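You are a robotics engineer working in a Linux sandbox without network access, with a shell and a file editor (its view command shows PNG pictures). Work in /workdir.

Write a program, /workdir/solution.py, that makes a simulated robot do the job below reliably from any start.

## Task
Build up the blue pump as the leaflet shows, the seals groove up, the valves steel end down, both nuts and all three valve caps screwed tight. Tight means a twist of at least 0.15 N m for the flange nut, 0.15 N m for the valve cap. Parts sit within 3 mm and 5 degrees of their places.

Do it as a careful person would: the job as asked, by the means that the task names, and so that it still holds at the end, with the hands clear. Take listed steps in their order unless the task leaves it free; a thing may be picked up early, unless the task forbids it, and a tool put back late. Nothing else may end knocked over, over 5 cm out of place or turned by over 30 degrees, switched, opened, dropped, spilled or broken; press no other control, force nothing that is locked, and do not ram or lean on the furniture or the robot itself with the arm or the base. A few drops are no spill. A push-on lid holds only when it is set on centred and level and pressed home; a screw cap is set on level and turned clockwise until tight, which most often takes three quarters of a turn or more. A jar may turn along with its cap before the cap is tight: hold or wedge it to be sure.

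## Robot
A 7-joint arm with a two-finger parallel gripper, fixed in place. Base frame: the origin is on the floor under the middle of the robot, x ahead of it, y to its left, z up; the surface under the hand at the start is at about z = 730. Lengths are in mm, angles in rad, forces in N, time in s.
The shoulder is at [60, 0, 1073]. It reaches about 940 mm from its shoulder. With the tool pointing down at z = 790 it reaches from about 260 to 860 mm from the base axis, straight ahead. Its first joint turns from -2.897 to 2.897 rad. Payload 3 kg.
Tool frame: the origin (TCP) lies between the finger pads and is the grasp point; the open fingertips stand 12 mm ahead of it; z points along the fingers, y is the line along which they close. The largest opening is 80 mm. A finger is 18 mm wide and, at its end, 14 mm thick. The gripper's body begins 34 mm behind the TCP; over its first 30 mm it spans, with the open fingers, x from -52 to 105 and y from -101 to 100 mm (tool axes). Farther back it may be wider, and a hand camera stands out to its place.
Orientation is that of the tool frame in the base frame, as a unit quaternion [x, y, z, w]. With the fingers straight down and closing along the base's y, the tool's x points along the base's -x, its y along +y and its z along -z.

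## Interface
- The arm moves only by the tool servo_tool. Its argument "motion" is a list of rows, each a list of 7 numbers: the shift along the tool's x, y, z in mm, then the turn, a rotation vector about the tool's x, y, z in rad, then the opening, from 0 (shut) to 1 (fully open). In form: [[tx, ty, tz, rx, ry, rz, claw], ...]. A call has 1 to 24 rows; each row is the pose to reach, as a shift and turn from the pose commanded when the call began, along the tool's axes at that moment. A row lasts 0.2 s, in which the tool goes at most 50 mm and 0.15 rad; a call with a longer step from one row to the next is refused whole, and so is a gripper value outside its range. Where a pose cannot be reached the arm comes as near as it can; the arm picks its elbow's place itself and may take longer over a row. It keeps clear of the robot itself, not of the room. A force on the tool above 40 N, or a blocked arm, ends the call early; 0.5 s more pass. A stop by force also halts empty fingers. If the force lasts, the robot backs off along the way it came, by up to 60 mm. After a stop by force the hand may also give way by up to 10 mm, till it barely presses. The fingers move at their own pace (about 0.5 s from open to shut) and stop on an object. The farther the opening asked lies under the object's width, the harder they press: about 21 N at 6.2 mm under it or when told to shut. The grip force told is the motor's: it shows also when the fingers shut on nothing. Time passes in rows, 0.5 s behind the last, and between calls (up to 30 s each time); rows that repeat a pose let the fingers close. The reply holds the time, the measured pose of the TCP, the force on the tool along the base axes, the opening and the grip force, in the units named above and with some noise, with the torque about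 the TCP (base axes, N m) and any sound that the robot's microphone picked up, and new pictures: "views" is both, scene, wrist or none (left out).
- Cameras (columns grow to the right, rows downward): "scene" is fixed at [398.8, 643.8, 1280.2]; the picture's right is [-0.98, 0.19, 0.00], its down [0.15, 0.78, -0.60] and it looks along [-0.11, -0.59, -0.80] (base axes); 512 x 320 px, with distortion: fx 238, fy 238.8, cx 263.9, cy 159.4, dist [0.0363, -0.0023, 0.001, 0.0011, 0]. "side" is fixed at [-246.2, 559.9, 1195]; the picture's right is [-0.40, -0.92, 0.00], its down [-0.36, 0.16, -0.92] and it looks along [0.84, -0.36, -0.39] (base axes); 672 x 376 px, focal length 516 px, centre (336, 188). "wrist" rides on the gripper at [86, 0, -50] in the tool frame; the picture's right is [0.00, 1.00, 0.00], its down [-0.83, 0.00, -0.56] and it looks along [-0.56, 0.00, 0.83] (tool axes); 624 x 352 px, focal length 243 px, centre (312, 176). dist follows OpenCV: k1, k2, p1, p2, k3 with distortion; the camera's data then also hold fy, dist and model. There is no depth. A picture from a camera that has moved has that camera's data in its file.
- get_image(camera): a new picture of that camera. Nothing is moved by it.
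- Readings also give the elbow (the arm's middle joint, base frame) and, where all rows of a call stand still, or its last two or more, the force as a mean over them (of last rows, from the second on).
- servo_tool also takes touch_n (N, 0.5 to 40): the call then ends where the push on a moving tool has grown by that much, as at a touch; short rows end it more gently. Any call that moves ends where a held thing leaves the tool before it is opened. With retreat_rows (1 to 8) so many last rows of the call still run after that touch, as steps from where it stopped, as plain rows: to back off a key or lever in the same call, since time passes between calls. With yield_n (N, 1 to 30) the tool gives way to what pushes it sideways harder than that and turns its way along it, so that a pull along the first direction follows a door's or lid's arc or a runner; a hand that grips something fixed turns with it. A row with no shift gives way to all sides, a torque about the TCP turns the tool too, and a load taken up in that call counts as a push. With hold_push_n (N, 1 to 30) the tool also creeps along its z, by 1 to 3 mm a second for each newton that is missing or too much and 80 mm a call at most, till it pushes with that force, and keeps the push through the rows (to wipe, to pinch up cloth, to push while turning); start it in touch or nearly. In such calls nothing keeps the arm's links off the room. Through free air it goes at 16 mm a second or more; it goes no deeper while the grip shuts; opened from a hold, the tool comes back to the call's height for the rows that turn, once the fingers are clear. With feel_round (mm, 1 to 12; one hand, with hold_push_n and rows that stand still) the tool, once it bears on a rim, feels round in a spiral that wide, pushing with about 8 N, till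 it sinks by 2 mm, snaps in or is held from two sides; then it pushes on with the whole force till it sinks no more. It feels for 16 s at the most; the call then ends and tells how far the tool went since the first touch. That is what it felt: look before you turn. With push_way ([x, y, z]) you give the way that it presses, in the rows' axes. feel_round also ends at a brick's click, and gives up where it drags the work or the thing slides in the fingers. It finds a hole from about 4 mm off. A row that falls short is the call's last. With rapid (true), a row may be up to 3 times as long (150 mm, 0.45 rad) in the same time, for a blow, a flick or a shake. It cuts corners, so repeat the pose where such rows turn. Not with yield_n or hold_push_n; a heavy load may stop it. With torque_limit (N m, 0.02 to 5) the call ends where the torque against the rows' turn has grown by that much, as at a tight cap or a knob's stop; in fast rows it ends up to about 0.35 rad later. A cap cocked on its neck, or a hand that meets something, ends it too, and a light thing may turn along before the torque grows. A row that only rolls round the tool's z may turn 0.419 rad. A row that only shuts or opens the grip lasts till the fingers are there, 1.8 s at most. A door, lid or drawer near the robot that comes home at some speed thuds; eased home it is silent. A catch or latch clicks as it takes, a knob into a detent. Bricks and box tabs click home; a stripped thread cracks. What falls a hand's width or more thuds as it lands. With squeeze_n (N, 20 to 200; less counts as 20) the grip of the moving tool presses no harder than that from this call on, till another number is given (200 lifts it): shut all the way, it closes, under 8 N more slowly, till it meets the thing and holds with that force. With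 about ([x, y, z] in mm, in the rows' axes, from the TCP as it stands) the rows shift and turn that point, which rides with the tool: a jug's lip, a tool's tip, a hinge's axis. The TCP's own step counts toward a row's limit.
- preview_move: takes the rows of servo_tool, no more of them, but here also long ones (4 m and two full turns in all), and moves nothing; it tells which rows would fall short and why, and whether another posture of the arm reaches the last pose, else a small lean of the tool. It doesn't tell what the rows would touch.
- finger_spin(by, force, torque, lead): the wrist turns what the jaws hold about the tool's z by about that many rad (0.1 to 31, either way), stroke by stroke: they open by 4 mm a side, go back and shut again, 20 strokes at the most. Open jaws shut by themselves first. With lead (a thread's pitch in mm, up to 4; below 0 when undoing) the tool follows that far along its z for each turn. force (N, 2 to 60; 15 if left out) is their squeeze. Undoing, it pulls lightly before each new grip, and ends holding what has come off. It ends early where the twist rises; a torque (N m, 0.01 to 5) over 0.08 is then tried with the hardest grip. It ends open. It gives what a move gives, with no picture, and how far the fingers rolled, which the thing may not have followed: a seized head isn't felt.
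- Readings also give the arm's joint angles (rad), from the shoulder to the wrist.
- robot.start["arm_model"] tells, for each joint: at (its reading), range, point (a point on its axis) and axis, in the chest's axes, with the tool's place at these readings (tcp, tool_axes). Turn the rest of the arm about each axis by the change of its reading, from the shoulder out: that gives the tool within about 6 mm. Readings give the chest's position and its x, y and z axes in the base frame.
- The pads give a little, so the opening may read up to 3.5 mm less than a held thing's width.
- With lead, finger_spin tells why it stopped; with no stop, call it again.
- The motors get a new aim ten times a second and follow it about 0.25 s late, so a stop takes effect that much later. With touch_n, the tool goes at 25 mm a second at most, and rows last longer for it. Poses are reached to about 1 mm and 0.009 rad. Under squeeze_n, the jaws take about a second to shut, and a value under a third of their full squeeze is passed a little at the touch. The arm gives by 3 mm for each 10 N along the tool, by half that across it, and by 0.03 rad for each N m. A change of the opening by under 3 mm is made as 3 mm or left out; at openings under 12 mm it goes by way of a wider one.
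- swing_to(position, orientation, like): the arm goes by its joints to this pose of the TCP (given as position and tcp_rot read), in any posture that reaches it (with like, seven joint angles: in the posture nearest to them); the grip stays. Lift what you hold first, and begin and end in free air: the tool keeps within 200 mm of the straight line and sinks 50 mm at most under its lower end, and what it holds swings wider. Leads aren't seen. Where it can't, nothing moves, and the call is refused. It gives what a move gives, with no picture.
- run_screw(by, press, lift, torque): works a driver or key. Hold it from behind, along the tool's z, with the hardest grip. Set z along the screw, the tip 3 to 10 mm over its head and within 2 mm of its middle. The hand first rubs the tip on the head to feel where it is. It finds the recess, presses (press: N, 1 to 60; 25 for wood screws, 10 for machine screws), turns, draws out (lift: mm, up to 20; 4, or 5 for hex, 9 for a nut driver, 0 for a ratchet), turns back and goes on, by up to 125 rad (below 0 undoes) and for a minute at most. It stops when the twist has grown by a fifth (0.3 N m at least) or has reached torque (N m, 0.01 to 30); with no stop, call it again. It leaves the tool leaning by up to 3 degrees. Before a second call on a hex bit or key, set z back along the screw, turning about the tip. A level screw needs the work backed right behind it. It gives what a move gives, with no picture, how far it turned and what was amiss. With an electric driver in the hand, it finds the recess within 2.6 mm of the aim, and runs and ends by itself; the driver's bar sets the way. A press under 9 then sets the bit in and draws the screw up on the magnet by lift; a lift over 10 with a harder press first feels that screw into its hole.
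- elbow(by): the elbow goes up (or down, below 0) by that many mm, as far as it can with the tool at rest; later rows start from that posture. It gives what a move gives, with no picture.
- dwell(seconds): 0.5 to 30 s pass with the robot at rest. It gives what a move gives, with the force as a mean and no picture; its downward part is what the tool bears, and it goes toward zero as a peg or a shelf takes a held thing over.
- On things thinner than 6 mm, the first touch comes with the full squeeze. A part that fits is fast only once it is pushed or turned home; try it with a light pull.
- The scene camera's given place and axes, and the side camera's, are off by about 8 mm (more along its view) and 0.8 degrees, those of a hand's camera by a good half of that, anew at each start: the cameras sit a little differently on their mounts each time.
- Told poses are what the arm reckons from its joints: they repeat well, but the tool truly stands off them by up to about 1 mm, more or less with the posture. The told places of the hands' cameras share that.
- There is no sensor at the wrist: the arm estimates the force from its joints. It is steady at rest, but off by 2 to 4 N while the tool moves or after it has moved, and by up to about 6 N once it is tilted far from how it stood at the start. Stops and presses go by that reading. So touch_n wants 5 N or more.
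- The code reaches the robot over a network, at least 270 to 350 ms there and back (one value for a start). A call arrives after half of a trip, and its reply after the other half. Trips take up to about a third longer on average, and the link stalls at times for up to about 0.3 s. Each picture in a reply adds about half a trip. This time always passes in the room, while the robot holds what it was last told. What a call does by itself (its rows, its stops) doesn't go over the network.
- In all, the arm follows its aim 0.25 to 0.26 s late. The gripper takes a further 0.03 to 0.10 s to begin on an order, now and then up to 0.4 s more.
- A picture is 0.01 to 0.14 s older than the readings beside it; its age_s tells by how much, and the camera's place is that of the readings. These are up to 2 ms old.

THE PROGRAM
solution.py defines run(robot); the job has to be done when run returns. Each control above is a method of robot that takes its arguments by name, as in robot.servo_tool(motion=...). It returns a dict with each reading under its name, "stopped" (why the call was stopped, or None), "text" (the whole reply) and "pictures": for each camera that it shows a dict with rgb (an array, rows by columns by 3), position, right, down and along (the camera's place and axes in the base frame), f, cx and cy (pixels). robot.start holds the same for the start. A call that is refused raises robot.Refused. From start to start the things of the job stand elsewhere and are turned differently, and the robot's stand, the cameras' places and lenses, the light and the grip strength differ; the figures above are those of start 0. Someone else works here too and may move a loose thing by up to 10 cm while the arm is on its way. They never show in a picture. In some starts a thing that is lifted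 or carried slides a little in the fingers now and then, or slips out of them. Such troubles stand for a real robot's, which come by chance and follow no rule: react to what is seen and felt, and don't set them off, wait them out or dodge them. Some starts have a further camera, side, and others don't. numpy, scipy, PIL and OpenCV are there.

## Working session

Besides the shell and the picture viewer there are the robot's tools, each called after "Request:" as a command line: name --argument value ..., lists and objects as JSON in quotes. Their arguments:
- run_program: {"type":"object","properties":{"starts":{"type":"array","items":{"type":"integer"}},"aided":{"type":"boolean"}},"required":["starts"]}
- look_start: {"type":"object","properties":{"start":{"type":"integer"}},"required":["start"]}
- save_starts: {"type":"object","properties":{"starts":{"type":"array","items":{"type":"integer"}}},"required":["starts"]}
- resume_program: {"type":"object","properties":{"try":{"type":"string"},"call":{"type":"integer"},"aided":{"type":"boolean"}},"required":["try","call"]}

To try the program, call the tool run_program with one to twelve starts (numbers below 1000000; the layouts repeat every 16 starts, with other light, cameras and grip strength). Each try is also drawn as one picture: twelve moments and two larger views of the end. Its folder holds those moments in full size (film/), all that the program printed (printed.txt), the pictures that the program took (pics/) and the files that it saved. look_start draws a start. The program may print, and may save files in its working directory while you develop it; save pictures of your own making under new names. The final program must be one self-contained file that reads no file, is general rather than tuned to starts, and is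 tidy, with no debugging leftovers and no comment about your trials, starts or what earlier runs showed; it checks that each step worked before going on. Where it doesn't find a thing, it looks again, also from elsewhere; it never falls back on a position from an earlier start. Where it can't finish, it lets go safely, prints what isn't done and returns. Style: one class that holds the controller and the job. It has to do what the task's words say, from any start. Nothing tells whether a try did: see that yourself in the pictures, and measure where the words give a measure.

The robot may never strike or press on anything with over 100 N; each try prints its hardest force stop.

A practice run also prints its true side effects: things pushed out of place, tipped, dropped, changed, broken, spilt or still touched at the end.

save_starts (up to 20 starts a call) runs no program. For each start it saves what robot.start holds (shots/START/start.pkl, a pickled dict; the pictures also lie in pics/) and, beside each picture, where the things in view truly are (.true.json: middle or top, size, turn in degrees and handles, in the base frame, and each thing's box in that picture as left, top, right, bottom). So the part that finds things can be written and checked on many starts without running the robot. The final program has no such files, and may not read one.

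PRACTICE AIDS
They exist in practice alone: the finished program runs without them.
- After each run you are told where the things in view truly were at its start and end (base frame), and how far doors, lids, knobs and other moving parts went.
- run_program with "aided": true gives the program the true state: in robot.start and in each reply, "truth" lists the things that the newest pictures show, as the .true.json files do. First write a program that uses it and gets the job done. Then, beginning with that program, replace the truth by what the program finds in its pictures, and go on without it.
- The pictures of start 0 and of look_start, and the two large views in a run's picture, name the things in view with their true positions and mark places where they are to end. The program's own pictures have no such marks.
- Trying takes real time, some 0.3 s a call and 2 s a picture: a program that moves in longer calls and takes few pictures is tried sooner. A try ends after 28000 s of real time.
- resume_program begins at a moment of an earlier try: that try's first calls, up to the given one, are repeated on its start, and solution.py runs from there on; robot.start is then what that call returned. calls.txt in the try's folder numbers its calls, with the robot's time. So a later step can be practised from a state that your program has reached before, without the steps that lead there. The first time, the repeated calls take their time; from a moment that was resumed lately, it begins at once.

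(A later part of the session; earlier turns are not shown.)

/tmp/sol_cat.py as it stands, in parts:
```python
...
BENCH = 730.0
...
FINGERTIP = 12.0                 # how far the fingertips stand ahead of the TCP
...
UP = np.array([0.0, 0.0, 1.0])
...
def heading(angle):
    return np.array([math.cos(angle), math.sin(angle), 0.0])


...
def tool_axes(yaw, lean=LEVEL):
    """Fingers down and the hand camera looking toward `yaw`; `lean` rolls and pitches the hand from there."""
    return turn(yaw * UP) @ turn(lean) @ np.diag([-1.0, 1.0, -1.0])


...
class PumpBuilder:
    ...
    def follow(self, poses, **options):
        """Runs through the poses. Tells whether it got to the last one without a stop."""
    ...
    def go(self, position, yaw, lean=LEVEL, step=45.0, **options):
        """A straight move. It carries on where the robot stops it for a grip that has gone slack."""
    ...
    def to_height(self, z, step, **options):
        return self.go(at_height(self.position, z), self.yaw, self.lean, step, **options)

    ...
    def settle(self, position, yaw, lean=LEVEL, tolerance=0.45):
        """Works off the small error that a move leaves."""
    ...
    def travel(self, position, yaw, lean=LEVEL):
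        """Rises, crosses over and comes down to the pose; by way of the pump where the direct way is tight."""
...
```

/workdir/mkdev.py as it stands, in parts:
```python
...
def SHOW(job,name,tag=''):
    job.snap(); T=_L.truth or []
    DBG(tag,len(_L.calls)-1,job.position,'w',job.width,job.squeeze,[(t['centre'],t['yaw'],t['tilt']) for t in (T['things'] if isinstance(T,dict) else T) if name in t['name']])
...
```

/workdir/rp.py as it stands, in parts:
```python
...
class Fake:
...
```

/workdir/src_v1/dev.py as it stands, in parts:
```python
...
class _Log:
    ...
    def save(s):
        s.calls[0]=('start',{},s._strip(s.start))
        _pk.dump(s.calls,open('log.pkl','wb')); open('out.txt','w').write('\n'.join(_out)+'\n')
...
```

```bash
cd /workdir && cat src/e_plan.py src/dev.py mkdev.py rs.py
```

```text
    # ------------------------------------------------------------- planning

    def height_map(self, without=()):
        """How tall everything on the bench is."""
        bodies = [(solid, self.pump, self.back) for solid in self.built_solids()]
        for thing in self.things:
            if not any(thing is other for other in without):
                solids = head_solids(0) if thing.kind is HEAD else [post(0, thing.kind.radius + 1, 0, thing.kind.height)]
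                bodies += [(solid, thing.place, thing.yaw) for solid in solids]
        heights = np.zeros_like(self.fixed)
        for solid, place, yaw in sorted(bodies, key=lambda body: body[0][:, 2].max()):
            cells = np.stack(self.cell_of(self.bench, place + solid @ turn(yaw * UP).T)[::-1], 1)
            cv2.fillConvexPoly(heights, cv2.convexHull(np.int32(np.round(cells))), solid[:, 2].max())
        return np.maximum(heights, self.fixed)

    def grown(self, heights, margin):
        wider = cv2.dilate(heights, disc(margin / self.bench.cell))
        return wider + (wider > 0) * min(0.7 * margin, 6)

    def clears(self, heights, position, axes, points):
        points = np.vstack([position + points @ axes.T, wrist_points(position, axes)])
        cells = np.clip(np.round(self.cell_of(self.bench, points)).astype(int).T, 0, np.array(heights.shape) - 1)
        return np.all(points[:, 2] - BENCH > heights[tuple(cells.T)])

    def choose(self, poses, opening, without=()):
        """The best of these poses, each given as position, yaw, lean and cost. None if all of them hit something."""
        heights, points = self.height_map(without), hand_points(opening)
        rooms = [(worth, self.grown(heights, margin))
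                 for margin, worth in ((2, 0), (4, 6), (6, 8.5), (8, 10), (12, 11.5), (18, 12))]
        best = None
        for position, yaw, lean, cost in sorted(poses, key=lambda pose: pose[3]):
            if best and 12 - cost < best.merit:
                break
            axes, twist = tool_axes(yaw, lean), abs(self.unwrap(yaw, position) - bearing(position) - 0.79)
            strain = max(0, stretch(position, axes) - 703)
            if twist > 2.62 or strain > 10:
                continue
            cost += 8 * sum(math.dist(position, grip.position) < 12 and abs(wrap(yaw - grip.yaw)) < 0.3
                            and math.dist(lean, grip.lean) < 0.15 for grip in self.failed)
            for worth, room in rooms:
                if not self.clears(room, position, axes, points):
                    break
                merit = worth - cost - 0.5 * twist - 4 * max(0, twist - 2) - 0.7 * strain
                if best is None or merit > best.merit:
                    best = SimpleNamespace(position=position, yaw=yaw, lean=lean, opening=opening, merit=merit,
                                           worth=worth)
        return best

    def plan_grip(self, thing, without=()):
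        """How to take a thing: with the hand upright if there is room and reach for that, else leaning."""
        kind = thing.kind
        opening = kind.grip_width + 13
        if kind is HEAD:
            return self.choose([(thing.place + (kind.grip_height + higher) * UP, thing.yaw + side,
                                 np.array([roll, 0, 0]), 0.4 * higher + 25 * abs(roll) + 2 * bool(roll) + 2 * (abs(roll) > 0.2))
                                for side in (-math.pi / 2, math.pi / 2) for higher in (0, 3, 6)
                                for roll in (0, -0.09, 0.09, -0.17, 0.17, -0.26, 0.26)], opening, [thing, *without])
        opening += 3 * bool(kind.flats)
        points, poses = hand_points(opening), []
        for roll in 0.08 * np.arange(-3, 4):
            for pitch in 0.1 * np.arange(-4, 8):
                lean = np.array([roll, pitch, 0])
                lowest = max(kind.grip_height, 1.5 - (points @ tool_axes(0, lean)[2]).min())
                for height in (lowest, lowest + 3):
                    overlap = kind.height - height + FINGERTIP * math.cos(pitch) - abs(roll) * kind.grip_width / 2
                    cost = 4 * lean.any() + 6 * abs(pitch) + 25 * abs(roll) + (height - lowest) + max(0, 5 - overlap)
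                    if overlap > 2.5:
                        poses += [(thing.place + height * UP, thing.yaw + turned, lean,
                                   cost + 2 * abs(wrap(6 * turned)) * bool(kind.flats))
                                  for turned in np.radians(np.arange(0, 360, 5))]
        return self.choose(poses, opening, [thing, *without])

    def hindered(self, thing):
        """How many of the parts that are due before this thing could not be taken with it on the bench."""
        due = [step.kind for step, _ in self.to_do]
        due = due[:next((k for k, kind in enumerate(due) if kind is thing.kind), 0)]
        parts = [part for part in self.things if any(part.kind is kind for kind in due)
                 and math.dist(part.place, thing.place) < thing.kind.radius + (190 if thing.kind is HEAD else 110)]
        self.things.append(thing)
        grips = [(self.plan_grip(part), part.kind is due[0]) for part in parts]
        self.things.pop()
        return sum(1 + 2 * urgent for grip, urgent in grips if not (grip and grip.worth))

    def free_spot(self, held):
        """Where to stand the held thing so that the upright hand can take it: the hand's pose, and the thing there."""
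        free = np.uint8(self.height_map() == 0) & self.bare
        room = np.minimum(cv2.distanceTransform(free, cv2.DIST_L2, 5) * self.bench.cell, 70)
        if held.kind is HEAD:
            room = cv2.erode(room, np.ones((1, round(170 / self.bench.cell))))
        across, along = np.meshgrid(*[(np.arange(size) - size // 2) * self.bench.cell for size in self.bench.shape],
                                    indexing='ij')
        merit = np.where((abs(across + 60) < 145) & (abs(along) < 230) & (room > held.kind.radius + 4),
                         room + 20 - 0.03 * np.hypot(across + 100, along), 0)
        yaws = (-math.pi / 2, math.pi / 2) if held.kind is HEAD else np.radians(np.arange(0, 360, 10))
        spots = []
        while merit.max() > 0 and len(spots) < 14 and all(flaws for flaws, _, _ in spots):
            cell = np.unravel_index(merit.argmax(), merit.shape)
            merit[np.hypot(across - across[cell], along - along[cell]) < 30] = 0
            place = at_height(self.place_of(self.bench, *cell), BENCH)
            pose = self.choose([(place + held.height * UP, self.back + yaw, held.grip.lean, 0) for yaw in yaws],
                               held.grip.opening)
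            if pose:
                thing = SimpleNamespace(kind=held.kind, place=place, yaw=pose.yaw + held.turned)
                grip = self.plan_grip(thing)
                if grip:
                    spots.append((self.hindered(thing) + 2 * grip.lean.any() + (min(pose.worth, grip.worth) < 6),
                                  pose, thing))
        if not spots:
            raise RuntimeError(f'there is no room to put the {held.kind.name} down')
        DBG('spots', [int(s[0]) for s in spots])
        return min(spots, key=lambda spot: spot[0])[1:]

    def next_pick(self, kind):
        """The part of this kind that is easiest to take, or a thing that has to make room for one; and its grip."""
        parts = [thing for thing in self.things if thing.kind is kind]
        plans = [(grip.merit, part, grip) for part in parts for grip in [self.plan_grip(part)] if grip]
        if not any(grip.worth for _, _, grip in plans):
            for part in parts:
                for other in self.things:
                    if other is not part and other.kind.grip_width and math.dist(other.place, part.place) < 170:
                        after, grip = self.plan_grip(part, [other]), self.plan_grip(other)
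                        if after and grip:
                            plans.append((min(after.merit, grip.merit) - 3, other, grip))
        return max(plans, key=lambda plan: plan[0], default=(0, None, None))[1:]


# ---- development logging ----
import pickle as _pk, time as _tm
np.set_printoptions(precision=2,suppress=True,linewidth=200)
_out=[]
_NM={'dowel':'hollow dowel','retainer':'seal retainer','seal':'cup seal','nut':'flange nut','valve':'cage valve','cap':'valve cap','head':'alloy pump head'}
def DBG(*x):
    s=' '.join(str(np.round(v,2)) if isinstance(v,(float,np.floating)) else str(v) for v in x)
    if s: _out.append(s)
def _true(kind,near):
    T=_L.truth or []
    T=[t for t in (T['things'] if isinstance(T,dict) else T) if t['name']==_NM[kind.name]]
    return min(T,key=lambda t:np.linalg.norm(np.array(t['centre'])-near),default=None)
def TR(kind,near):
    t=_true(kind,near)
    return t and f"true {t['centre']} yaw {t['yaw']} tilt {t['tilt']} z {t['foot_top_z']}"
def INHAND(job,tag,site=None):
    if not _L.aided: return f'  inhand {tag} w {job.width} f {job.squeeze}'
    v=job.snap(); t=_true(job.held.kind,job.position); s=''
    if t: s=f"tool {(np.array(t['centre'])-job.position)@job.axes} tilt {t['tilt']} yaw {t['yaw']}"
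    if site is not None:
        if job.head_on: pose,share=job.fit([v],head_edges,[*job.pump[:2],PLATE,0,0,job.back],[3,3,0,0,0,.01],(4,3,2,2))
        else: pose,share=job.fit([v],pump_edges,[*job.pump,0,0,job.back],[3,3,0,0,0,.01],(4,3,2,2))
        s+=f" refit {(pose[:3]-job.pump)[:2]} {np.degrees(pose[5]-job.back):.2f} {share:.2f}"
    return f'  inhand {tag} #{len(_L.calls)-1} w {job.width} f {job.squeeze} {s}'
def THINGS(job):
    s='things '+' '.join(f'{t.kind.name[:3]}({t.place[0]:.0f},{t.place[1]:.0f})'+(f'{t.score:.1f}' if getattr(t,'score',2)<1.6 else '') for t in job.things)
    return s
def FITTED(job,kind,along):
    if not _L.aided: return ''
    job.snap(); site=job.on_bench(0,along,820)
    return f'FITTED {kind.name} {along} site {site[:2]} {TR(kind,site)} t {_L.calls[-2][2].get("time_s")}'
class _Log:
    def __init__(s,robot):
        s._r=robot; s.start=robot.start; s.Refused=robot.Refused; s.calls=[('start',{},robot.start)]
        s.truth=robot.start.get('truth'); s.aided=s.truth is not None; s.odd=set()
    def __getattr__(s,name):
        f=getattr(s._r,name)
        def g(**kw):
            try: r=f(**kw)
            except s.Refused as e:
                s.calls.append((name,kw,{'refused':str(e)})); DBG('REFUSED',name,e); raise
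            s.calls.append((name,kw,s._strip(r)))
            if name=='get_image':
                s.truth=r.get('truth'); T=s.truth or []
                for t in (T['things'] if isinstance(T,dict) else T):
                    k=(t['name'],*t['centre'],t['tilt'])
                    if t['tilt']>12 and k not in s.odd: s.odd.add(k); DBG('  !! tilted',len(s.calls)-1,k)
            st=r.get('stopped') or ''
            if 'limit' in st or 'left the' in st or 'block' in st: DBG('  !!',len(s.calls)-1,r['position'],r['gripper_width'],st[:70])
            if 'out of reach' in r.get('text',''): DBG('  !! reach',len(s.calls)-1,r['position'],r['joint angles'])
            for l in r.get('text','').split('\n'):
                if l.startswith('sound') or 'heard' in l: DBG('  !! sound',len(s.calls)-1,l[:100])
            return r
        return g
    def _strip(s,r):
        r=dict(r)
        if r.get('pictures'): r['pictures']={c:{k:v for k,v in p.items() if k!='rgb'} for c,p in r['pictures'].items()}
        return r
    def save(s):
        s.calls[0]=('start',{},s._strip(s.start))
        _pk.dump(s.calls,open('log.pkl','wb')); open('out.txt','w').write('\n'.join(_out)+'\n')
_run=run
def run(robot):
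    global _L
    _L=_Log(robot); _out.clear(); t=_tm.time()
    try: _run(_L)
    finally: DBG('wall',_tm.time()-t,'cpu',_tm.process_time()); _L.save()
"""mkdev.py run call devfile : solution.py that restores the job's state at that call and runs DEV(job)"""
from rs import *
import base64, zlib
run,call,dev=sys.argv[1:4]
d=state('runs/'+run,int(call))
def plain(x):
    if isinstance(x,np.ndarray): return ('nd',x.dtype.str,x.shape,x.tobytes())
    if isinstance(x,types.SimpleNamespace): return ('ns',plain(vars(x)))
    if isinstance(x,dict): return {k:plain(v) for k,v in x.items()}
    if isinstance(x,(list,tuple)): return type(x)(plain(v) for v in x)
    return x.item() if isinstance(x,np.generic) else x
blob=base64.b64encode(zlib.compress(pickle.dumps(plain(d),2))).decode()
import inspect
src=''.join(open('src/'+f).read() for f in ALL+['dev.py'])+f'''
import base64, zlib, types, sys
def _un(x):
    if isinstance(x,tuple) and x and isinstance(x[0],str) and x[0]=='nd': return np.frombuffer(x[3],x[1]).reshape(x[2]).copy()
    if isinstance(x,tuple) and x and isinstance(x[0],str) and x[0]=='ns': return SimpleNamespace(**_un(x[1]))
    if isinstance(x,dict): return {{k:_un(v) for k,v in x.items()}}
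    if isinstance(x,(list,tuple)): return type(x)(_un(v) for v in x)
    return x
{inspect.getsource(restore)}
def SETUP(job):
    restore(SimpleNamespace(**globals()),job,_un(_pk.loads(zlib.decompress(base64.b64decode("{blob}")))))
def SHOW(job,name,tag=''):
    job.snap(); T=_L.truth or []
    DBG(tag,len(_L.calls)-1,job.position,'w',job.width,job.squeeze,[(t['centre'],t['yaw'],t['tilt']) for t in (T['things'] if isinstance(T,dict) else T) if name in t['name']])
def _run(robot):
    job=PumpBuilder(robot); SETUP(job); DEV(job)
'''+open(dev).read()
open('solution.py','w').write(src); compile(src,'s','exec'); print(len(src))
"""Replays a run's own solution.py on its logged replies up to a call; gives the job's state there."""
from rp import *
class Stop(BaseException): pass
class Play:
    Refused=type('Refused',(Exception,),{})
    def __init__(s,run,upto):
        s.f=Fake(run); s.start=s.f.start; s.i=0; s.upto=upto; s.files={x[5]:x[1] for x in s.f.shots}
    def __getattr__(s,name):
        def g(**kw):
            if s.i>=s.upto: raise Stop
            s.i+=1; n,k,r=s.f.calls[s.i]; assert n==name,(s.i,n,name)
            if r.get('pictures'):
                r=dict(r); r['pictures']={c:dict(p,rgb=np.array(Image.open(s.files[s.i]).convert('RGB'))) for c,p in r['pictures'].items()}
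            return r
        return g
def state(run,upto):
    """plain-data state after call `upto`"""
    cache=f'/workdir/v/st_{os.path.basename(run)}_{upto}.pkl'
    if os.path.exists(cache): return pickle.load(open(cache,'rb'))
    m=types.ModuleType('old'); exec(compile(open(run+'/solution.py').read(),run+'/solution.py','exec'),m.__dict__)
    m._L=m._Log(Play(run,upto)); job=m.PumpBuilder(m._L)
    if hasattr(m,'SETUP'): m.SETUP(job)
    try: (m.DEV(job) if hasattr(m,'DEV') else job.build())
    except Stop: pass
    d={k:v for k,v in vars(job).items() if k not in('robot','to_do')}
    d['done']=17-len(job.to_do) if hasattr(job,'to_do') else 0
    d['things']=[dict(vars(t),kind=t.kind.name) for t in job.things]
    d['held']=job.held and dict(vars(job.held),kind=job.held.kind.name)
    pickle.dump(d,open(cache,'wb')); return d
def restore(S,job,d):
    K={k.name:k for k in vars(S).values() if isinstance(k,types.SimpleNamespace) and hasattr(k,'rings')}
    for k,v in d.items():
        if k not in('things','held','done'): setattr(job,k,v)
    job.things=[types.SimpleNamespace(**dict(t,kind=K[t['kind']])) for t in d['things']]
    job.held=d['held'] and types.SimpleNamespace(**dict(d['held'],kind=K[d['held']['kind']]))
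    job.to_do=job.to_do[d['done']:]
ALL=['a_head.py','b_arm.py','c_cam.py','d_see.py','e_plan.py','f_job.py']
def load(run,upto,quiet=True):
    S=load_src(ALL)
    if quiet: S.DBG=lambda *a:None
    f=Fake(run); S._L=f; job=S.PumpBuilder(f); restore(S,job,state(run,upto)); return S,job,f
def views(job,f,a,b):
    W=[x for x in f.shots if x[0]=='wrist']; return [view(job,f,k) for k,x in enumerate(W) if a<=x[5]<=b]
```

```bash
cd /workdir && cat src/f_job.py
```

```text
    # ------------------------------------------------------------- handling

    def travel(self, position, yaw, lean=LEVEL):
        """Rises, crosses over and comes down to the pose; by way of the pump where the direct way is tight."""
        points, z = hand_points(self.opening), max(TRAVEL, position[2])
        if self.held and self.held.kind is HEAD:
            points, z = np.vstack([points, box(107, 27, -8, HEAD.grip_height + 6)]), max(z, TRAVEL + 25)
        if self.position[2] < z - 3:
            self.to_height(z, 30)
        start, end = (self.position, self.yaw, self.lean), (at_height(position, z), self.unwrap(yaw, position), lean)
        room = self.grown(self.height_map(), 14)
        if not all(self.clears(room, *pose, points) for pose in self.line(start, end, 20)):
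            hub = self.on_bench(-50, 0, z + 10)
            for _, way, tilt in (start, end):
                self.go(hub, bearing(hub) + np.clip(way - bearing(hub), -1.8, 3.3), tilt)
        self.go(*end)
        if z > position[2]:
            self.go(position, yaw, lean, 25)
        DBG('   travel', self.position - position, self.stopped[:60], np.array(_L.calls[-1][2]['joint angles']))

    def survey(self, views=()):
        """Looks over the whole bench, from other places each time, and lists what lies on it."""
        self.travel(self.on_bench(-50, 0, 930), self.back)
        self.opening = 0.0
        views, shift = list(views), (0, 35, -35)[self.surveys % 3]
        self.surveys += 1
        for across, turned, pitch, way in ((-130, 0, 0.3, 1), (-10, 0, 0.3, -1),
                                           (-40, math.pi, 0.3, 1), (80, math.pi, 0.45, -1)):
            if across == -40:
                self.go(self.on_bench(0, -60, 930), self.back + math.pi / 2)
            for along in (-150, 20, 190)[::way]:
                views.append(self.look_from(self.on_bench(across, along + shift, 930), self.back + turned, pitch))
        self.read_bench(views)

    def refind(self, thing):
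        """Takes a close look at a thing and corrects its place. Tells whether it is still there."""
        views = [self.snap()]
        if thing.kind is HEAD:
            pose, share = self.fit(views, head_edges, [*thing.place, 0, 0, thing.yaw], [4, 4, 0, 0, 0, 0.04],
                                   (9, 6, 4, 3, 2))
            place, yaw, there = pose[:3], pose[5], share > 0.42
            DBG('  refind head', (place - thing.place)[:2], 'str 1 share', share, TR(thing.kind, place), 'est', place[:2])
        else:
            place, yaw, strength, share = self.pin(views, thing.kind, thing.place, 5)
            there = strength > 0.47 and share > 0.3
            DBG('  refind', thing.kind.name, (place - thing.place)[:2], 'str', strength, 'share', share, TR(thing.kind, place), 'est', place[:2])
        if there:
            thing.place, thing.yaw = place, yaw
        return there

    def shut_on(self, kind):
        """Closes the jaws: softly on a seal, which has to stay round. Tells whether they hold such a part."""
        for opening in (30, 26, 26) if kind is SEAL else (kind.grip_width + 6, 0):
            self.opening = opening
            self.stay(5 if kind is SEAL else 2)
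        return self.holds(kind)

    def holds(self, kind):
        return kind.grip_width - 2 < self.width < kind.grip_width + 5 and self.squeeze > (0.5 if kind is SEAL else 10)

    def seen_in_hand(self):
        """Where along the tool's x the held part appears to sit."""
        place = self.pin([self.snap()], self.held.kind, self.position - self.held.height * UP, 5)[0]
        return (place - self.position) @ self.axes[:, 0]

    def pick(self, thing, grip):
        """Takes a thing off the bench. Tells whether it is in the jaws."""
        kind, rise = thing.kind, grip.position - thing.place
        DBG('pick', len(_L.calls), kind.name, thing.place[:2], 'yaw', grip.yaw, grip.lean, grip.worth)
        self.opening = grip.opening
        self.travel(grip.position + 50 * UP, grip.yaw, grip.lean)
        if self.refind(thing):
            self.settle(thing.place + rise + 50 * UP, grip.yaw, grip.lean)
            self.to_height(BENCH + kind.height + 22, 12, touch_n=10)
            for _ in range(2):
                if self.go(thing.place + rise, grip.yaw, grip.lean, 3, touch_n=8):
                    break
            DBG('  down', self.position - thing.place - rise, self.stopped[:50])
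            if self.position[2] < grip.position[2] + 2.5:
                self.settle(thing.place + rise, grip.yaw, grip.lean)
                if self.shut_on(kind):
                    DBG('  shut', self.position - thing.place - rise, self.width, self.squeeze, self.stopped[:50])
                    self.things = [other for other in self.things if other is not thing]
                    self.held = SimpleNamespace(kind=kind, height=self.position[2] - BENCH, grip=grip,
                                                turned=thing.yaw - self.yaw)
                    self.held.offset = self.seen_in_hand() if kind is SEAL else 0
                    DBG(INHAND(self, 'shut'))
                    self.to_height(self.position[2] + 15, 5)
                    return True
                DBG('  MISSED', self.width, self.squeeze)
                self.jaws(grip.opening)
        self.failed.append(grip)
        return False

    def let_go(self):
        """Opens the jaws a little and draws them up."""
        self.jaws(self.held.kind.grip_width + 13)
        self.held = None
        self.to_height(self.position[2] + 20, 6)

    def set_aside(self):
        """Stands the held thing on a free spot. Tells whether it stayed in the jaws till there."""
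        pose, thing = self.free_spot(self.held)
        DBG('aside', len(_L.calls), thing.place, pose.yaw, pose.worth)
        self.travel(pose.position + 35 * UP, pose.yaw, pose.lean)
        self.settle(pose.position + 35 * UP, pose.yaw, pose.lean)
        DBG(INHAND(self, 'aside'))
        if not self.holds(thing.kind):
            self.held = None
            return False
        self.to_height(pose.position[2] + 8, 7, touch_n=10)
        self.lower(pose.position[2] - (0.5 if thing.kind is SEAL else 1.5))
        thing.place = at_height(self.position, BENCH)
        self.let_go()
        self.things.append(thing)
        return True

    def fetch(self, kind):
        """Gets a part of this kind into the upright hand."""
        misses = 0
        for _ in range(16):
            thing, grip = self.next_pick(kind)
            if thing and self.pick(thing, grip):
                if thing.kind is kind and not grip.lean.any():
                    return
                if self.set_aside():
                    continue
            misses += 1
            if misses > 6:
                break
            self.survey()
        raise RuntimeError(f'no {kind.name} could be picked up')

    # ------------------------------------------------------------------ job

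    def over(self, along, z):
        """The pose of the hand over a place on the pump."""
        return self.on_bench(0, along, z), self.back + math.pi / 2

    def feel_in(self, step, along):
        """Lowers the held part into its place, trying a little to the side where it meets the rim."""
        rim, release = step.rim + self.held.height, step.release + self.held.height
        self.to_height(rim + 5, 4, touch_n=8)
        for shift in SEARCH:
            position, yaw = self.over(along, self.position[2])
            self.settle(position + self.axes[:, :2] @ shift, yaw)
            self.lower(release)
            if self.position[2] < rim - 3.5:
                break
            DBG('  RIM', shift, self.position[2] - self.held.height)
            self.to_height(self.position[2] + 3.5, 3.5)
        else:
            return False
        if not step.kind.flats and self.position[2] > release + 4.5:
            self.lower(release, 14)
        return self.position[2] < release + 8 and self.holds(step.kind)

    def spin(self, by):
        reply = self.note(self.robot.finger_spin(by=by, force=40, torque=TIGHT if by > 0 else 3 * TIGHT,
                                                 lead=math.copysign(THREAD_PITCH, by)))
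        self.opening = self.width
        DBG('  spin', self.position, reply.get('fingers rolled'), self.stopped[:70], self.width)
        return reply.get('fingers rolled', 0)

    def screw(self, step, along):
        """Turns the nut or cap that has been set on till it is tight. Tells whether it came tight."""
        kind, foot = step.kind, self.position[2] - self.held.height
        DBG('  set', foot)
        self.held = None
        if math.dist(self.position, self.over(along, self.position[2])[0]) > 1:
            self.jaws(kind.grip_width + 10)
        for _ in range(8):
            if self.squeeze < 5:
                self.settle(self.on_bench(0, along, max(foot, step.seat) + kind.grip_height), self.yaw)
            foot -= self.spin(12) * THREAD_PITCH / (2 * math.pi)
            if 'twist' in self.stopped:
                return True
        return False

    def put_on(self, step, along):
        """Takes the held part to its place and leaves it there, unless it has slid in the jaws or does not go in.
        Tells whether it was screwed tight."""
        held = self.held
        self.travel(*self.over(along, step.rim + held.height + 25))
        DBG(INHAND(self, 'hover', 1))
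        if not self.holds(held.kind) or held.kind is SEAL and abs(self.seen_in_hand() - held.offset) > 2.1:
            return False
        if not self.feel_in(step, along):
            self.to_height(step.rim + held.height + 25, 4)
        elif held.kind.flats:
            return self.screw(step, along)
        else:
            self.let_go()
        return False

    def seen_home(self, step, along):
        self.opening = step.kind.grip_width + 13
        self.go(*self.over(along, max(self.position[2], step.seat + 75)), step=15)
        strength = self.pin([self.snap()], step.kind, self.on_bench(0, along, step.seat), 1)[2]
        DBG('  seen', strength)
        return strength > 0.3

    def press(self, step, along):
        """Presses on the part with the fingertips. Tells how far its top stands above where it belongs;
        None if they meet nothing."""
        home = step.seat + step.kind.height + FINGERTIP
        lowest = max(home - 4.5, step.release + step.kind.grip_height - 1)
        self.to_height(max(self.position[2], step.rim + step.kind.height + FINGERTIP + 6), 8)
        self.opening = step.probe
        self.go(*self.over(along, self.position[2]))
        self.stay(2)
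        self.settle(*self.over(along, self.position[2]))
        self.lower(lowest, step.push)
        proud = self.position[2] - home if self.position[2] > lowest + 1.3 else None
        DBG('  press', proud)
        self.to_height(self.position[2] + 10, 5)
        return proud

    def take_back(self, step, along, proud, jammed):
        """Lifts a part off that stands on its place but is not home."""
        kind = step.kind
        self.jaws(kind.grip_width + 16)
        self.lower(step.seat + proud + kind.grip_height)
        if jammed:
            self.spin(-12)
        if self.shut_on(kind):
            self.held = SimpleNamespace(kind=kind, height=self.position[2] - step.seat - proud, turned=math.pi / 2,
                                        grip=SimpleNamespace(lean=LEVEL, opening=kind.grip_width + 13))
            for _ in range(2):
                if self.to_height(step.rim + self.held.height + 25, 3, touch_n=25):
                    return
        self.held = None
        self.jaws(kind.grip_width + 13)

    def install(self, step, along):
        """Fits one part and makes sure that it is home."""
        kind = step.kind
        for _ in range(6):
            self.fetch(kind)
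            tight = self.put_on(step, along)
            if not (self.held and self.holds(kind)):
                self.held = None
                falls_home = kind is DOWEL or kind is RETAINER
                if falls_home and self.seen_home(step, along):
                    return
                proud = self.press(step, along)
                if falls_home and self.seen_home(step, along):
                    return
                if proud is not None and proud < 2.2:
                    if kind.flats and not tight:
                        raise RuntimeError(f'a {kind.name} does not come tight')
                    return
                if proud is not None:
                    self.take_back(step, along, proud, tight)
            DBG('FAILED', kind.name, along, len(_L.calls))
            if not (self.held and self.set_aside()):
                self.survey()
        raise RuntimeError(f'a {kind.name} could not be fitted')

    def build(self):
        views = self.find_pump()[1:7]
        self.learn_mat(views)
        self.bench = self.grid(self.pump, 350, 440, 2.0)
        self.fixed = np.zeros(self.bench.shape, np.float32)
        self.survey(views)
        while self.to_do:
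            step, along = self.to_do[0]
            self.install(step, along)
            self.head_on |= step.kind is HEAD
            self.to_do.pop(0)
            DBG(FITTED(self, step.kind, along))

    def withdraw(self):
        """Puts down what the jaws still hold and takes the hand clear of the work."""
        if self.held and self.holds(self.held.kind):
            try:
                self.set_aside()
            except RuntimeError:
                self.travel(self.held.grip.position + 30 * UP, self.held.grip.yaw, self.held.grip.lean)
                self.lower(BENCH + self.held.height)
                self.let_go()
        self.to_height(max(self.position[2], TRAVEL + 60), 20)

    def run(self):
        try:
            self.build()
        except (RuntimeError, self.robot.Refused) as trouble:
            left = ', '.join(f'{self.missing(step.kind)} x {step.kind.name}' for step in STEPS if self.missing(step.kind))
            print(f'Stopped, since {trouble}. Not fitted: {left}.')
        self.withdraw()


def run(robot):
    PumpBuilder(robot).run()
```

```bash
cd /workdir && cat o.sh cl.py crops.py last.py rp.py st.py; ls runs | tr '\n' ' '; ls runs/026_start31 | head -30; ls x
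```

```text
# o.sh run [from [to]] : compact log
grep -v -e '^   travel' -e '^head' -e '^guess' -e '^calib' -e '^   lower' -e '^spots' runs/$1/out.txt | grep -v ' 2[56]\.[0-9] stopped.*left the tool' | sed 's/stopped in row/r/; s/the force on the tool[a-z ]*/F /; s/ est .*//; s/\.0\([],]\)/\1/g; s/  */ /g' | cut -c1-${W:-150} | sed -n "${2:-1},${3:-\$}p"
import pickle,sys,numpy as np
np.set_printoptions(precision=2,suppress=True,linewidth=200)
C=pickle.load(open(f'runs/{sys.argv[1]}/log.pkl','rb'))
for i in range(int(sys.argv[2]),int(sys.argv[3])+1):
    n,kw,r=C[i]
    if n=='get_image': print(i,'img'); continue
    m=kw.get('motion'); o={k:v for k,v in kw.items() if k not in('motion','views')}
    print(i,n[:5],(f'{len(m)}x',np.round(m[-1],1)[[0,1,2,5]].tolist(),round(m[-1][6]*80,1)) if m else '',*[f'{k[:5]}={v}' for k,v in o.items()],'t',r['time_s'],r['position'],'F',r['wrist_force'],'w',r['gripper_width'],r['grasp_force'],*([np.array(r['joint angles'])] if len(sys.argv)>4 else []),(r.get('stopped') or '')[11:50])
"""crops.py run call1 call2 ... -> v/a.png (centre crops of wrist pictures taken at those call numbers)"""
from rp import *
f=Fake(sys.argv[1]); ims=[]
for c in sys.argv[2:]:
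    sh=min([x for x in f.shots if x[0]=='wrist'],key=lambda x:abs(x[5]-int(c)))
    im=Image.open(sh[1]).convert('RGB').crop((212,120,412,300)).resize((400,360),Image.LANCZOS)
    im=(255*(np.array(im)/255.)**0.7).astype(np.uint8); cv2.putText(im,str(sh[5]),(4,16),0,.6,(255,255,0),1); ims.append(im)
while len(ims)%4: ims.append(0*ims[0])
Image.fromarray(np.vstack([np.hstack(ims[i:i+4]) for i in range(0,len(ims),4)])).save('v/a.png')
from PIL import Image
import glob,numpy as np,sys
F=sorted(glob.glob(f'/workdir/runs/{sys.argv[1]}/pics/*wrist.png'),key=lambda f:int(f.split('/')[-1].split('_')[0]))
ims=[np.array(Image.open(F[int(k)]).convert('RGB')) for k in sys.argv[2:]]
if len(ims)%2: ims.append(0*ims[0])
Image.fromarray(np.vstack([np.hstack(ims[i:i+2]) for i in range(0,len(ims),2)])).save('/workdir/v/a.png')
"""offline replay helpers"""
import pickle, glob, os, sys, numpy as np, cv2, types
from PIL import Image
np.set_printoptions(precision=3,suppress=True,linewidth=200)
def load_src(files):
    m=types.ModuleType('sol'); src=''.join(open('/workdir/src/'+f).read() for f in files)
    m.DBG=lambda *x: print(*[np.round(v,3) if isinstance(v,(float,np.floating)) else v for v in x])
    m.THINGS=m.TR=m.INHAND=m.FITTED=lambda *a:''
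    open('/tmp/sol_cat.py','w').write(src)
    exec(compile(src,'/tmp/sol_cat.py','exec'),m.__dict__); return m
class Fake:
    Refused=Exception
    def __init__(s,run):
        s.calls=pickle.load(open(run+'/log.pkl','rb')); s.start=s.calls[0][2]
        files=sorted(f for f in glob.glob(run+'/pics/*.png') if not os.path.basename(f).startswith('000_'))
        s.shots=[]; k=0; last=s.start
        for i,(name,kw,r) in enumerate(s.calls[1:],1):
            if 'position' in r: last=r
            for c,p in (r.get('pictures') or {}).items():
                f=files[k]; k+=1; assert c in f,(c,f)
                s.shots.append((c,f,p,last,r,i))
    def get_image(s,camera):
        c,f,p,last,r,i=s.cur
        p=dict(p); p['rgb']=np.array(Image.open(f).convert('RGB'))
        return {'pictures':{c:p}}
def view(job,fake,k):
    sh=[x for x in fake.shots if x[0]=='wrist'][k]
    fake.cur=sh; job.note(sh[3]); v=job.snap(); v.file=sh[1]; v.truth=sh[4].get('truth'); v.call=sh[5]; v.tcp=job.position.copy(); v.width=job.width
    return v
def nviews(fake): return len([x for x in fake.shots if x[0]=='wrist'])
import re,sys,glob,numpy as np,collections
np.set_printoptions(precision=2,suppress=True,linewidth=200)
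H=collections.defaultdict(list); E=collections.defaultdict(list)
for f in sorted(sum([glob.glob(f'runs/{p}*/out.txt') for p in sys.argv[1:]],[])):
    kind=None; shut=None
    for l in open(f):
        if l.startswith('pick'): kind=l.split()[2]; shut=None; lean='[0. 0. 0.]' not in l and '[0 0 0]' not in l
        m=re.match(r'\s+inhand (\w+) #(\d+) w (\S+) f (\S+) tool \[(.*?)\] tilt (\d+)',l)
        if m:
            v=np.array(m[5].split(),float)
            if m[1]=='shut': shut=v; t0=int(m[6])
            else:
                if m[1]=='hover': H[kind].append(v)
                if shut is not None and (np.linalg.norm(v-shut)>2.2 or int(m[6])>4): print(f.split('/')[1],kind,m[1],m[2],'w',m[3],'slide',v-shut,'tilt',t0,m[6])
        if 'left the tool' in l and kind!='seal': print(f.split('/')[1],kind,l.strip()[:80])
        if 'sound' in l: print(f.split('/')[1],kind,l.strip()[:80])
        if l.startswith('  refind'):
            m=re.search(r'str (\S+) share (\S+) true \[(.*?)\].*est \[(.*?)\]',l)
            if m:
                e=np.array(m[4].split(),float)-np.array(m[3].split(','),float)[:2]
                if np.linalg.norm(e)<5: E[kind].append((float(m[1]),float(m[2]),np.linalg.norm(e)))
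                else: print(f.split('/')[1],kind,'moved',e,m[1],m[2])
for k,v in H.items():
    v=np.array(v); e=np.array(E[k]); print(k,len(v),'mean',v.mean(0),'sd',v.std(0),'max|x|',abs(v[:,0]).max(),' refind min str/share',e.min(0)[:2],'err mean/max',e[:,2].mean().round(2),e[:,2].max().round(2))
002_start7 003_start7 005_start0 005_start1 005_start2 005_start3 005_start4 005_start5 005_start6 005_start8 006_start1 007_start1 008_start1 009_start1 010_start1 011_start1 012_start1 013_start1 014_start1 015_start1 016_start1 017_start1 018_start1 019_start1 020_start1 021_start14 021_start9 022_start0 022_start1 022_start2 022_start3 022_start4 022_start5 022_start6 022_start7 023_start10 023_start11 023_start12 023_start13 023_start14 023_start15 023_start3 023_start4 023_start8 023_start9 024_start1 025_start10 025_start13 025_start14 025_start2 025_start4 025_start9 026_start25 026_start28 026_start29 026_start31 027_start31 028_start31 029_start31 030_start31 031_start25 calls.txt
film
film.png
log.pkl
out.txt
pics
printed.txt
solution.py
a.py
```

```bash
cd /workdir && tail -50 runs/026_start31/out.txt | cut -c1-260
```

```text
head 0.41 [190.05 643.26 730.     0.     0.     0.84] 0.25
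head 0.41 [190.2  643.64 730.     0.     0.     0.75] 0.24
head 0.4 [230.78 684.65 730.     0.     0.     0.9 ] 0.28
head 0.4 [231.24 684.78 730.     0.     0.     0.71] 0.29
head 0.39 [232.34 686.38 730.     0.     0.     0.97] 0.24
head 0.39 [233.57 685.61 730.     0.     0.     0.62] 0.22
head 0.38 [211.38 666.03 730.     0.     0.     1.38] 0.21
head 0.38 [210.93 665.8  730.     0.     0.     0.19] 0.24
things nut(727,224) nut(471,565) val(581,171) val(605,203) cap(688,324) cap(419,207) val(554,225) cap(507,190) str(271,557)1.5 str(323,609)1.5 unk(517,297)1.4 unk(636,306)1.4 unk(562,805)1.4
   travel [ 1.1  -0.92 -0.6 ]  [ 1.22  0.26 -0.58  2.18  0.21  0.74 -0.29]
head 0.39 [184.02 637.3  730.     0.     0.     1.04] 0.22
head 0.39 [185.35 637.56 730.     0.     0.     0.56] 0.25
head 0.38 [187.44 640.87 730.     0.     0.     1.11] 0.22
head 0.38 [187.41 640.49 730.     0.     0.     0.47] 0.24
head 0.37 [208.46 662.12 730.     0.     0.     1.18] 0.23
head 0.37 [207.92 662.64 730.     0.     0.     0.4 ] 0.24
head 0.36 [218.08 660.36 730.     0.     0.     1.31] 0.22
head 0.36 [233.34 688.52 730.     0.     0.     0.96] 0.28
things nut(726,224) val(554,225) val(580,171) val(605,203) cap(420,207) cap(687,324) nut(471,565) cap(506,190) str(271,557)1.5 str(324,610)1.5 unk(636,309)1.4 unk(516,845)1.4 unk(583,824)1.4
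   travel [-0.3  -0.32 -0.9 ]  [ 1.27  0.27 -0.63  2.18  0.23  0.75 -0.3 ]
head 0.41 [232.2  678.85 730.     0.     0.     0.75] 0.25
head 0.4 [237.85 684.31 730.     0.     0.     0.82] 0.29
head 0.4 [186.51 625.51 730.     0.     0.     0.96] 0.25
head 0.4 [230.35 675.33 730.     0.     0.     0.67] 0.24
head 0.4 [238.5  680.1  730.     0.     0.     0.62] 0.23
head 0.39 [240.82 688.79 730.     0.     0.     0.91] 0.28
head 0.39 [238.88 678.54 730.     0.     0.     0.53] 0.26
head 0.38 [191.74 631.29 730.     0.     0.     1.04] 0.24
things nut(726,224) val(605,203) nut(471,565) val(553,225) val(581,171) cap(507,191) cap(687,324) cap(419,207) str(272,556)1.5 str(324,608)1.5 unk(517,297)1.4 unk(944,361)1.4
   travel [-0.2  -0.22  0.9 ]  [ 1.32  0.28 -0.68  2.17  0.26  0.76 -0.32]
head 0.41 [189.54 642.81 730.     0.     0.     0.82] 0.24
head 0.41 [188.69 642.35 730.     0.     0.     0.77] 0.24
head 0.4 [230.54 685.2  730.     0.     0.     0.89] 0.29
head 0.4 [231.21 685.55 730.     0.     0.     0.69] 0.26
head 0.4 [178.69 632.78 730.     0.     0.     0.97] 0.28
head 0.4 [179.68 632.04 730.     0.     0.     0.61] 0.26
head 0.38 [211.28 666.52 730.     0.     0.     1.38] 0.24
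head 0.38 [211.47 666.3  730.     0.     0.     0.19] 0.24
things nut(726,224) val(605,203) nut(471,565) val(580,171) val(553,225) cap(419,207) cap(688,325) cap(506,190) str(271,557)1.5 str(323,609)1.5 unk(517,297)1.4 unk(563,809)1.4
   travel [ 0.7  -1.12 -0.1 ]  [ 1.43  0.31 -0.79  2.17  0.31  0.77 -0.36]
head 0.39 [183.83 637.75 730.     0.     0.     1.04] 0.23
head 0.39 [185.63 637.87 730.     0.     0.     0.55] 0.25
head 0.39 [188.11 641.08 730.     0.     0.     1.09] 0.23
head 0.39 [187.68 640.32 730.     0.     0.     0.48] 0.24
head 0.37 [206.8  661.65 730.     0.     0.     1.18] 0.25
head 0.37 [206.57 661.33 730.     0.     0.     0.4 ] 0.25
head 0.36 [231.64 685.39 730.     0.     0.     0.89] 0.26
head 0.36 [231.18 684.31 730.     0.     0.     0.69] 0.23
things nut(726,224) nut(471,565) val(554,225) cap(420,207) cap(687,325) val(581,171) val(605,203) cap(506,191) str(271,557)1.5 str(324,610)1.5 unk(637,308)1.4 unk(516,845)1.4 unk(584,822)1.4
wall 1126.98 cpu 27.96
```

```bash
cd /workdir && python3 - <<'E'
from rp import *
f=Fake('runs/026_start31')
W=[x for x in f.shots if x[0]=='wrist' and 478<=x[5]<=506]
print([x[5] for x in W])
ims=[np.array(Image.open(x[1]).convert('RGB')) for x in W]
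sel=[1,4,7,10]
ims=[ims[i] for i in sel]
Image.fromarray(np.vstack([np.hstack(ims[i:i+2]) for i in range(0,len(ims),2)])).save('v/a.png')
print([t for t in (W[1][4]['truth']['things'] if isinstance(W[1][4]['truth'],dict) else W[1][4]['truth']) if 'head' in t['name']])
E
python3 cl.py 026_start31 462 481
```

```text
[482, 484, 486, 488, 490, 492, 495, 497, 499, 501, 503, 505]
[{'name': 'alloy pump head', 'centre': [432.0, 359.0, 753.0], 'size': [210.0, 48.0, 49.0], 'yaw': 135.0, 'tilt': 85, 'foot_top_z': [727.0, 779.0]}]
462 servo ('2x', [0.0, 0.0, 0.0, 0.0], 53.2) t 697.7 [397.9, 327.8, 771.3] F [0.2, 1.0, 0.6] w 53.1 0.1 
463 servo ('2x', [0.0, 0.0, 0.0, 0.0], 0.0) t 699.4 [398.0, 327.8, 771.3] F [0.2, 1.1, 0.7] w 47.5 24.1 
464 img
465 servo ('3x', [0.0, 0.0, -15.0, -0.0], 0.0) t 701.4 [398.0, 328.1, 786.2] F [-0.4, 1.1, -6.8] w 47.5 23.9 
466 servo ('5x', [0.1, 0.3, -143.8, -0.0], 0.0) t 703.0 [397.7, 327.1, 882.0] F [-0.3, 0.4, 0.5] w 0.0 14.3 row 4: the held thing left the tool; th
467 servo ('2x', [-0.5, -0.7, -48.0, -0.0], 0.0) t 704.3 [397.8, 327.5, 929.7] F [-0.1, 0.0, -0.8] w 0.0 14.8 
468 servo ('4x', [70.1, -132.3, -0.9, 0.0], 0.0) t 706.1 [541.2, 373.5, 930.6] F [-1.2, 0.2, 0.8] w 0.0 14.6 
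469 servo ('1x', [0.5, 1.2, 7.3, 0.0], 0.0) t 707.2 [540.2, 371.4, 923.5] F [0.0, 0.3, 0.4] w 0.0 14.9 
470 img
471 servo ('1x', [-0.0, -0.0, -0.5, -0.0], 0.0) t 708.8 [540.2, 371.6, 923.7] F [-0.2, 0.3, 0.3] w 0.0 14.9 
472 servo ('1x', [-0.1, -0.9, 0.0, 0.0], 28.0) t 710.4 [540.6, 373.0, 923.6] F [0.4, -0.3, 0.0] w 28.1 0.1 
473 servo ('2x', [0.0, 0.0, 0.0, 0.0], 28.0) t 711.6 [540.6, 373.0, 923.6] F [0.6, -0.3, 0.0] w 28.1 0.1 
474 servo ('1x', [0.4, 0.3, -0.0, -0.0], 28.0) t 712.8 [541.5, 372.4, 923.8] F [-0.9, 1.6, -0.1] w 28.1 0.1 
475 servo ('1x', [-0.3, 0.4, 0.1, -0.0], 28.0) t 713.8 [540.4, 372.1, 923.7] F [0.0, 0.0, 0.0] w 28.1 0.0 
476 servo ('20x', [-0.0, 0.1, 39.6, -0.0], 28.0) touch=15 t 718.7 [540.7, 372.1, 884.4] F [-1.2, -0.7, 0.8] w 28.1 0.0 
477 servo ('17x', [-0.0, 0.1, 33.6, 0.0], 28.0) touch=15 t 722.9 [540.3, 372.1, 850.1] F [-0.6, 0.2, 2.4] w 28.1 0.1 
478 servo ('2x', [-0.0, -0.0, -10.0, -0.0], 28.0) t 724.2 [540.2, 372.3, 860.4] F [-0.9, 0.1, -1.0] w 28.1 0.1 
479 servo ('3x', [-0.1, -0.1, -69.6, -0.0], 28.0) t 725.6 [540.2, 371.9, 930.6] F [0.0, -0.6, -1.7] w 28.1 0.1 
480 servo ('12x', [-0.1, 49.3, 0.5, 1.6], 28.0) t 729.0 [505.8, 337.3, 929.9] F [-0.2, 1.4, 0.0] w 28.1 0.0 
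481 servo ('4x', [80.2, -115.4, 0.2, -0.0], 0.0) t 730.6 [530.5, 198.9, 929.8] F [-1.8, 2.4, 0.2] w 0.0 19.1 
```

View /workdir/v/a.png

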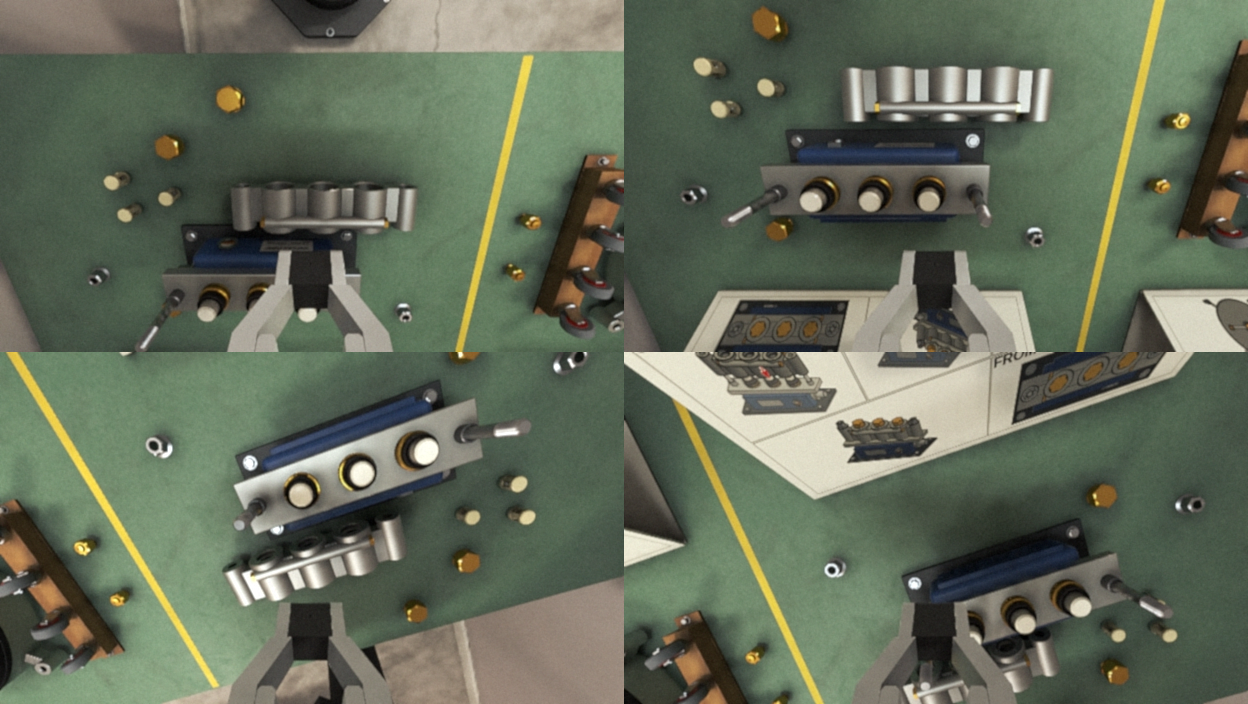

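```bash
cd /workdir && python3 - <<'E'
from rp import *
f=Fake('runs/026_start31')
W=[x for x in f.shots if x[0]=='wrist' and 478<=x[5]<=506]
ims=[Image.open(x[1]).convert('RGB') for x in W]
a=ims[4].crop((200,40,450,160)).resize((1000,480),Image.LANCZOS)
b=ims[7].crop((190,145,440,265)).resize((1000,480),Image.LANCZOS)
Image.fromarray(np.vstack([np.array(a),np.array(b)])).save('v/a.png')
E
for r in 025_start9 027_start31 028_start31 029_start31 030_start31; do echo $r; grep -m2 tilted runs/$r/out.txt; ls runs/$r/pics | wc -l; done
```

```text
025_start9
  !! tilted 483 ('alloy pump head', 316.0, 431.0, 753.0, 85)
  !! tilted 490 ('alloy pump head', 313.0, 443.0, 753.0, 85)
224
027_start31
  !! tilted 6 ('alloy pump head', 366.0, 293.0, 753.0, 85)
8
028_start31
  !! tilted 5 ('alloy pump head', 357.0, 284.0, 755.0, 85)
4
029_start31
10
030_start31
  !! tilted 9 ('alloy pump head', 434.0, 364.0, 753.0, 85)
10
```

View /workdir/v/a.png

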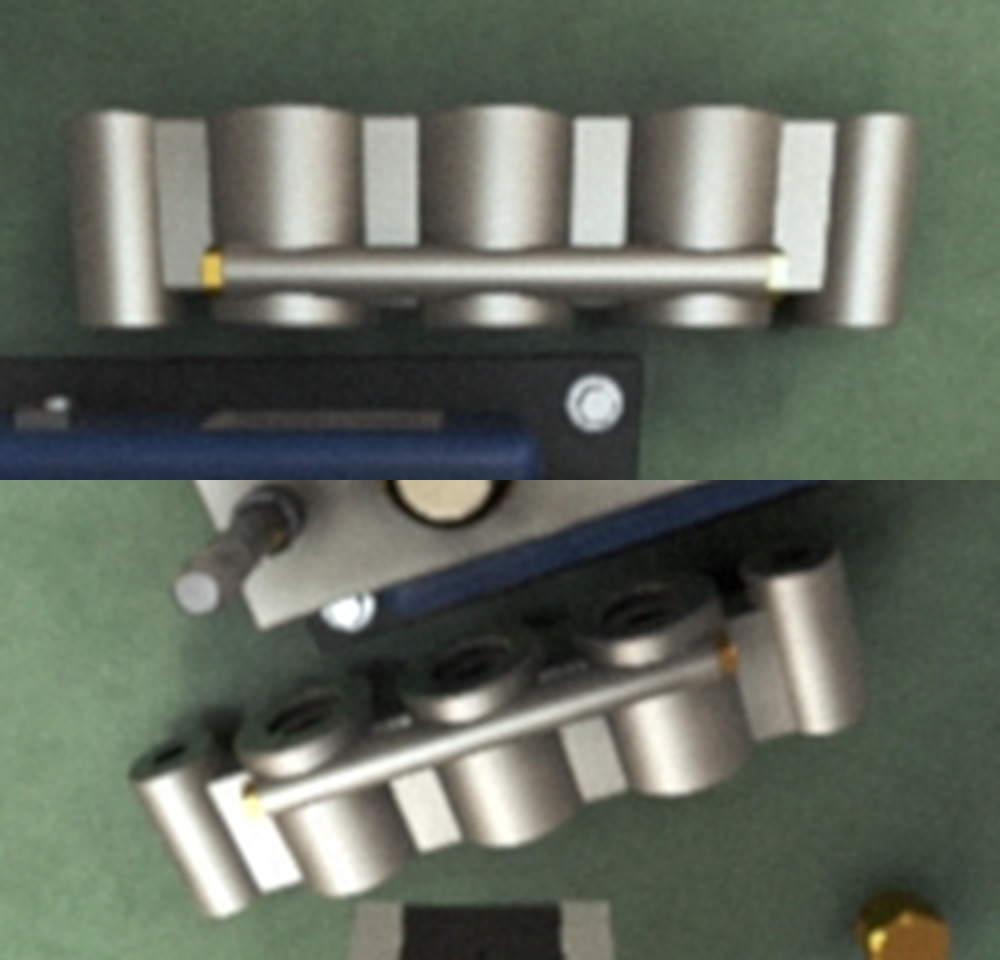

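```bash
cd /workdir && cat > x/a.py <<'E'
def DEV(job):
    c=np.array([432.,359,BENCH]); face=math.radians(45); d=heading(face)
    pivot=c-22.7*d
    job.opening=0
    def tcp(a,extra=0):
        tip=pivot+59.4*(math.cos(a)*d+math.sin(a)*UP)
        return tip+(9+extra)*d+FINGERTIP*UP
    a0=math.radians(39.7); yaw=face+math.pi
    job.travel(tcp(a0,4)+100*UP,yaw)
    job.settle(tcp(a0,4)+100*UP,yaw)
    SHOW(job,'head','above')
    job.go(tcp(a0,4),yaw,step=5,touch_n=8)
    job.settle(tcp(a0,4),yaw)
    SHOW(job,'head','down')
    R=tool_axes(yaw)
    for k in range(4):
        job.follow([(tcp(a0+math.radians(15*k+3*j)),R) for j in range(0 if k==0 else 1,6)],touch_n=20)
        SHOW(job,'head',f'arc{k} {job.force} {job.stopped}')
    job.to_height(900,10)
    SHOW(job,'head','end')
E
python3 mkdev.py 026_start31 479 x/a.py
```

```text
93161
```

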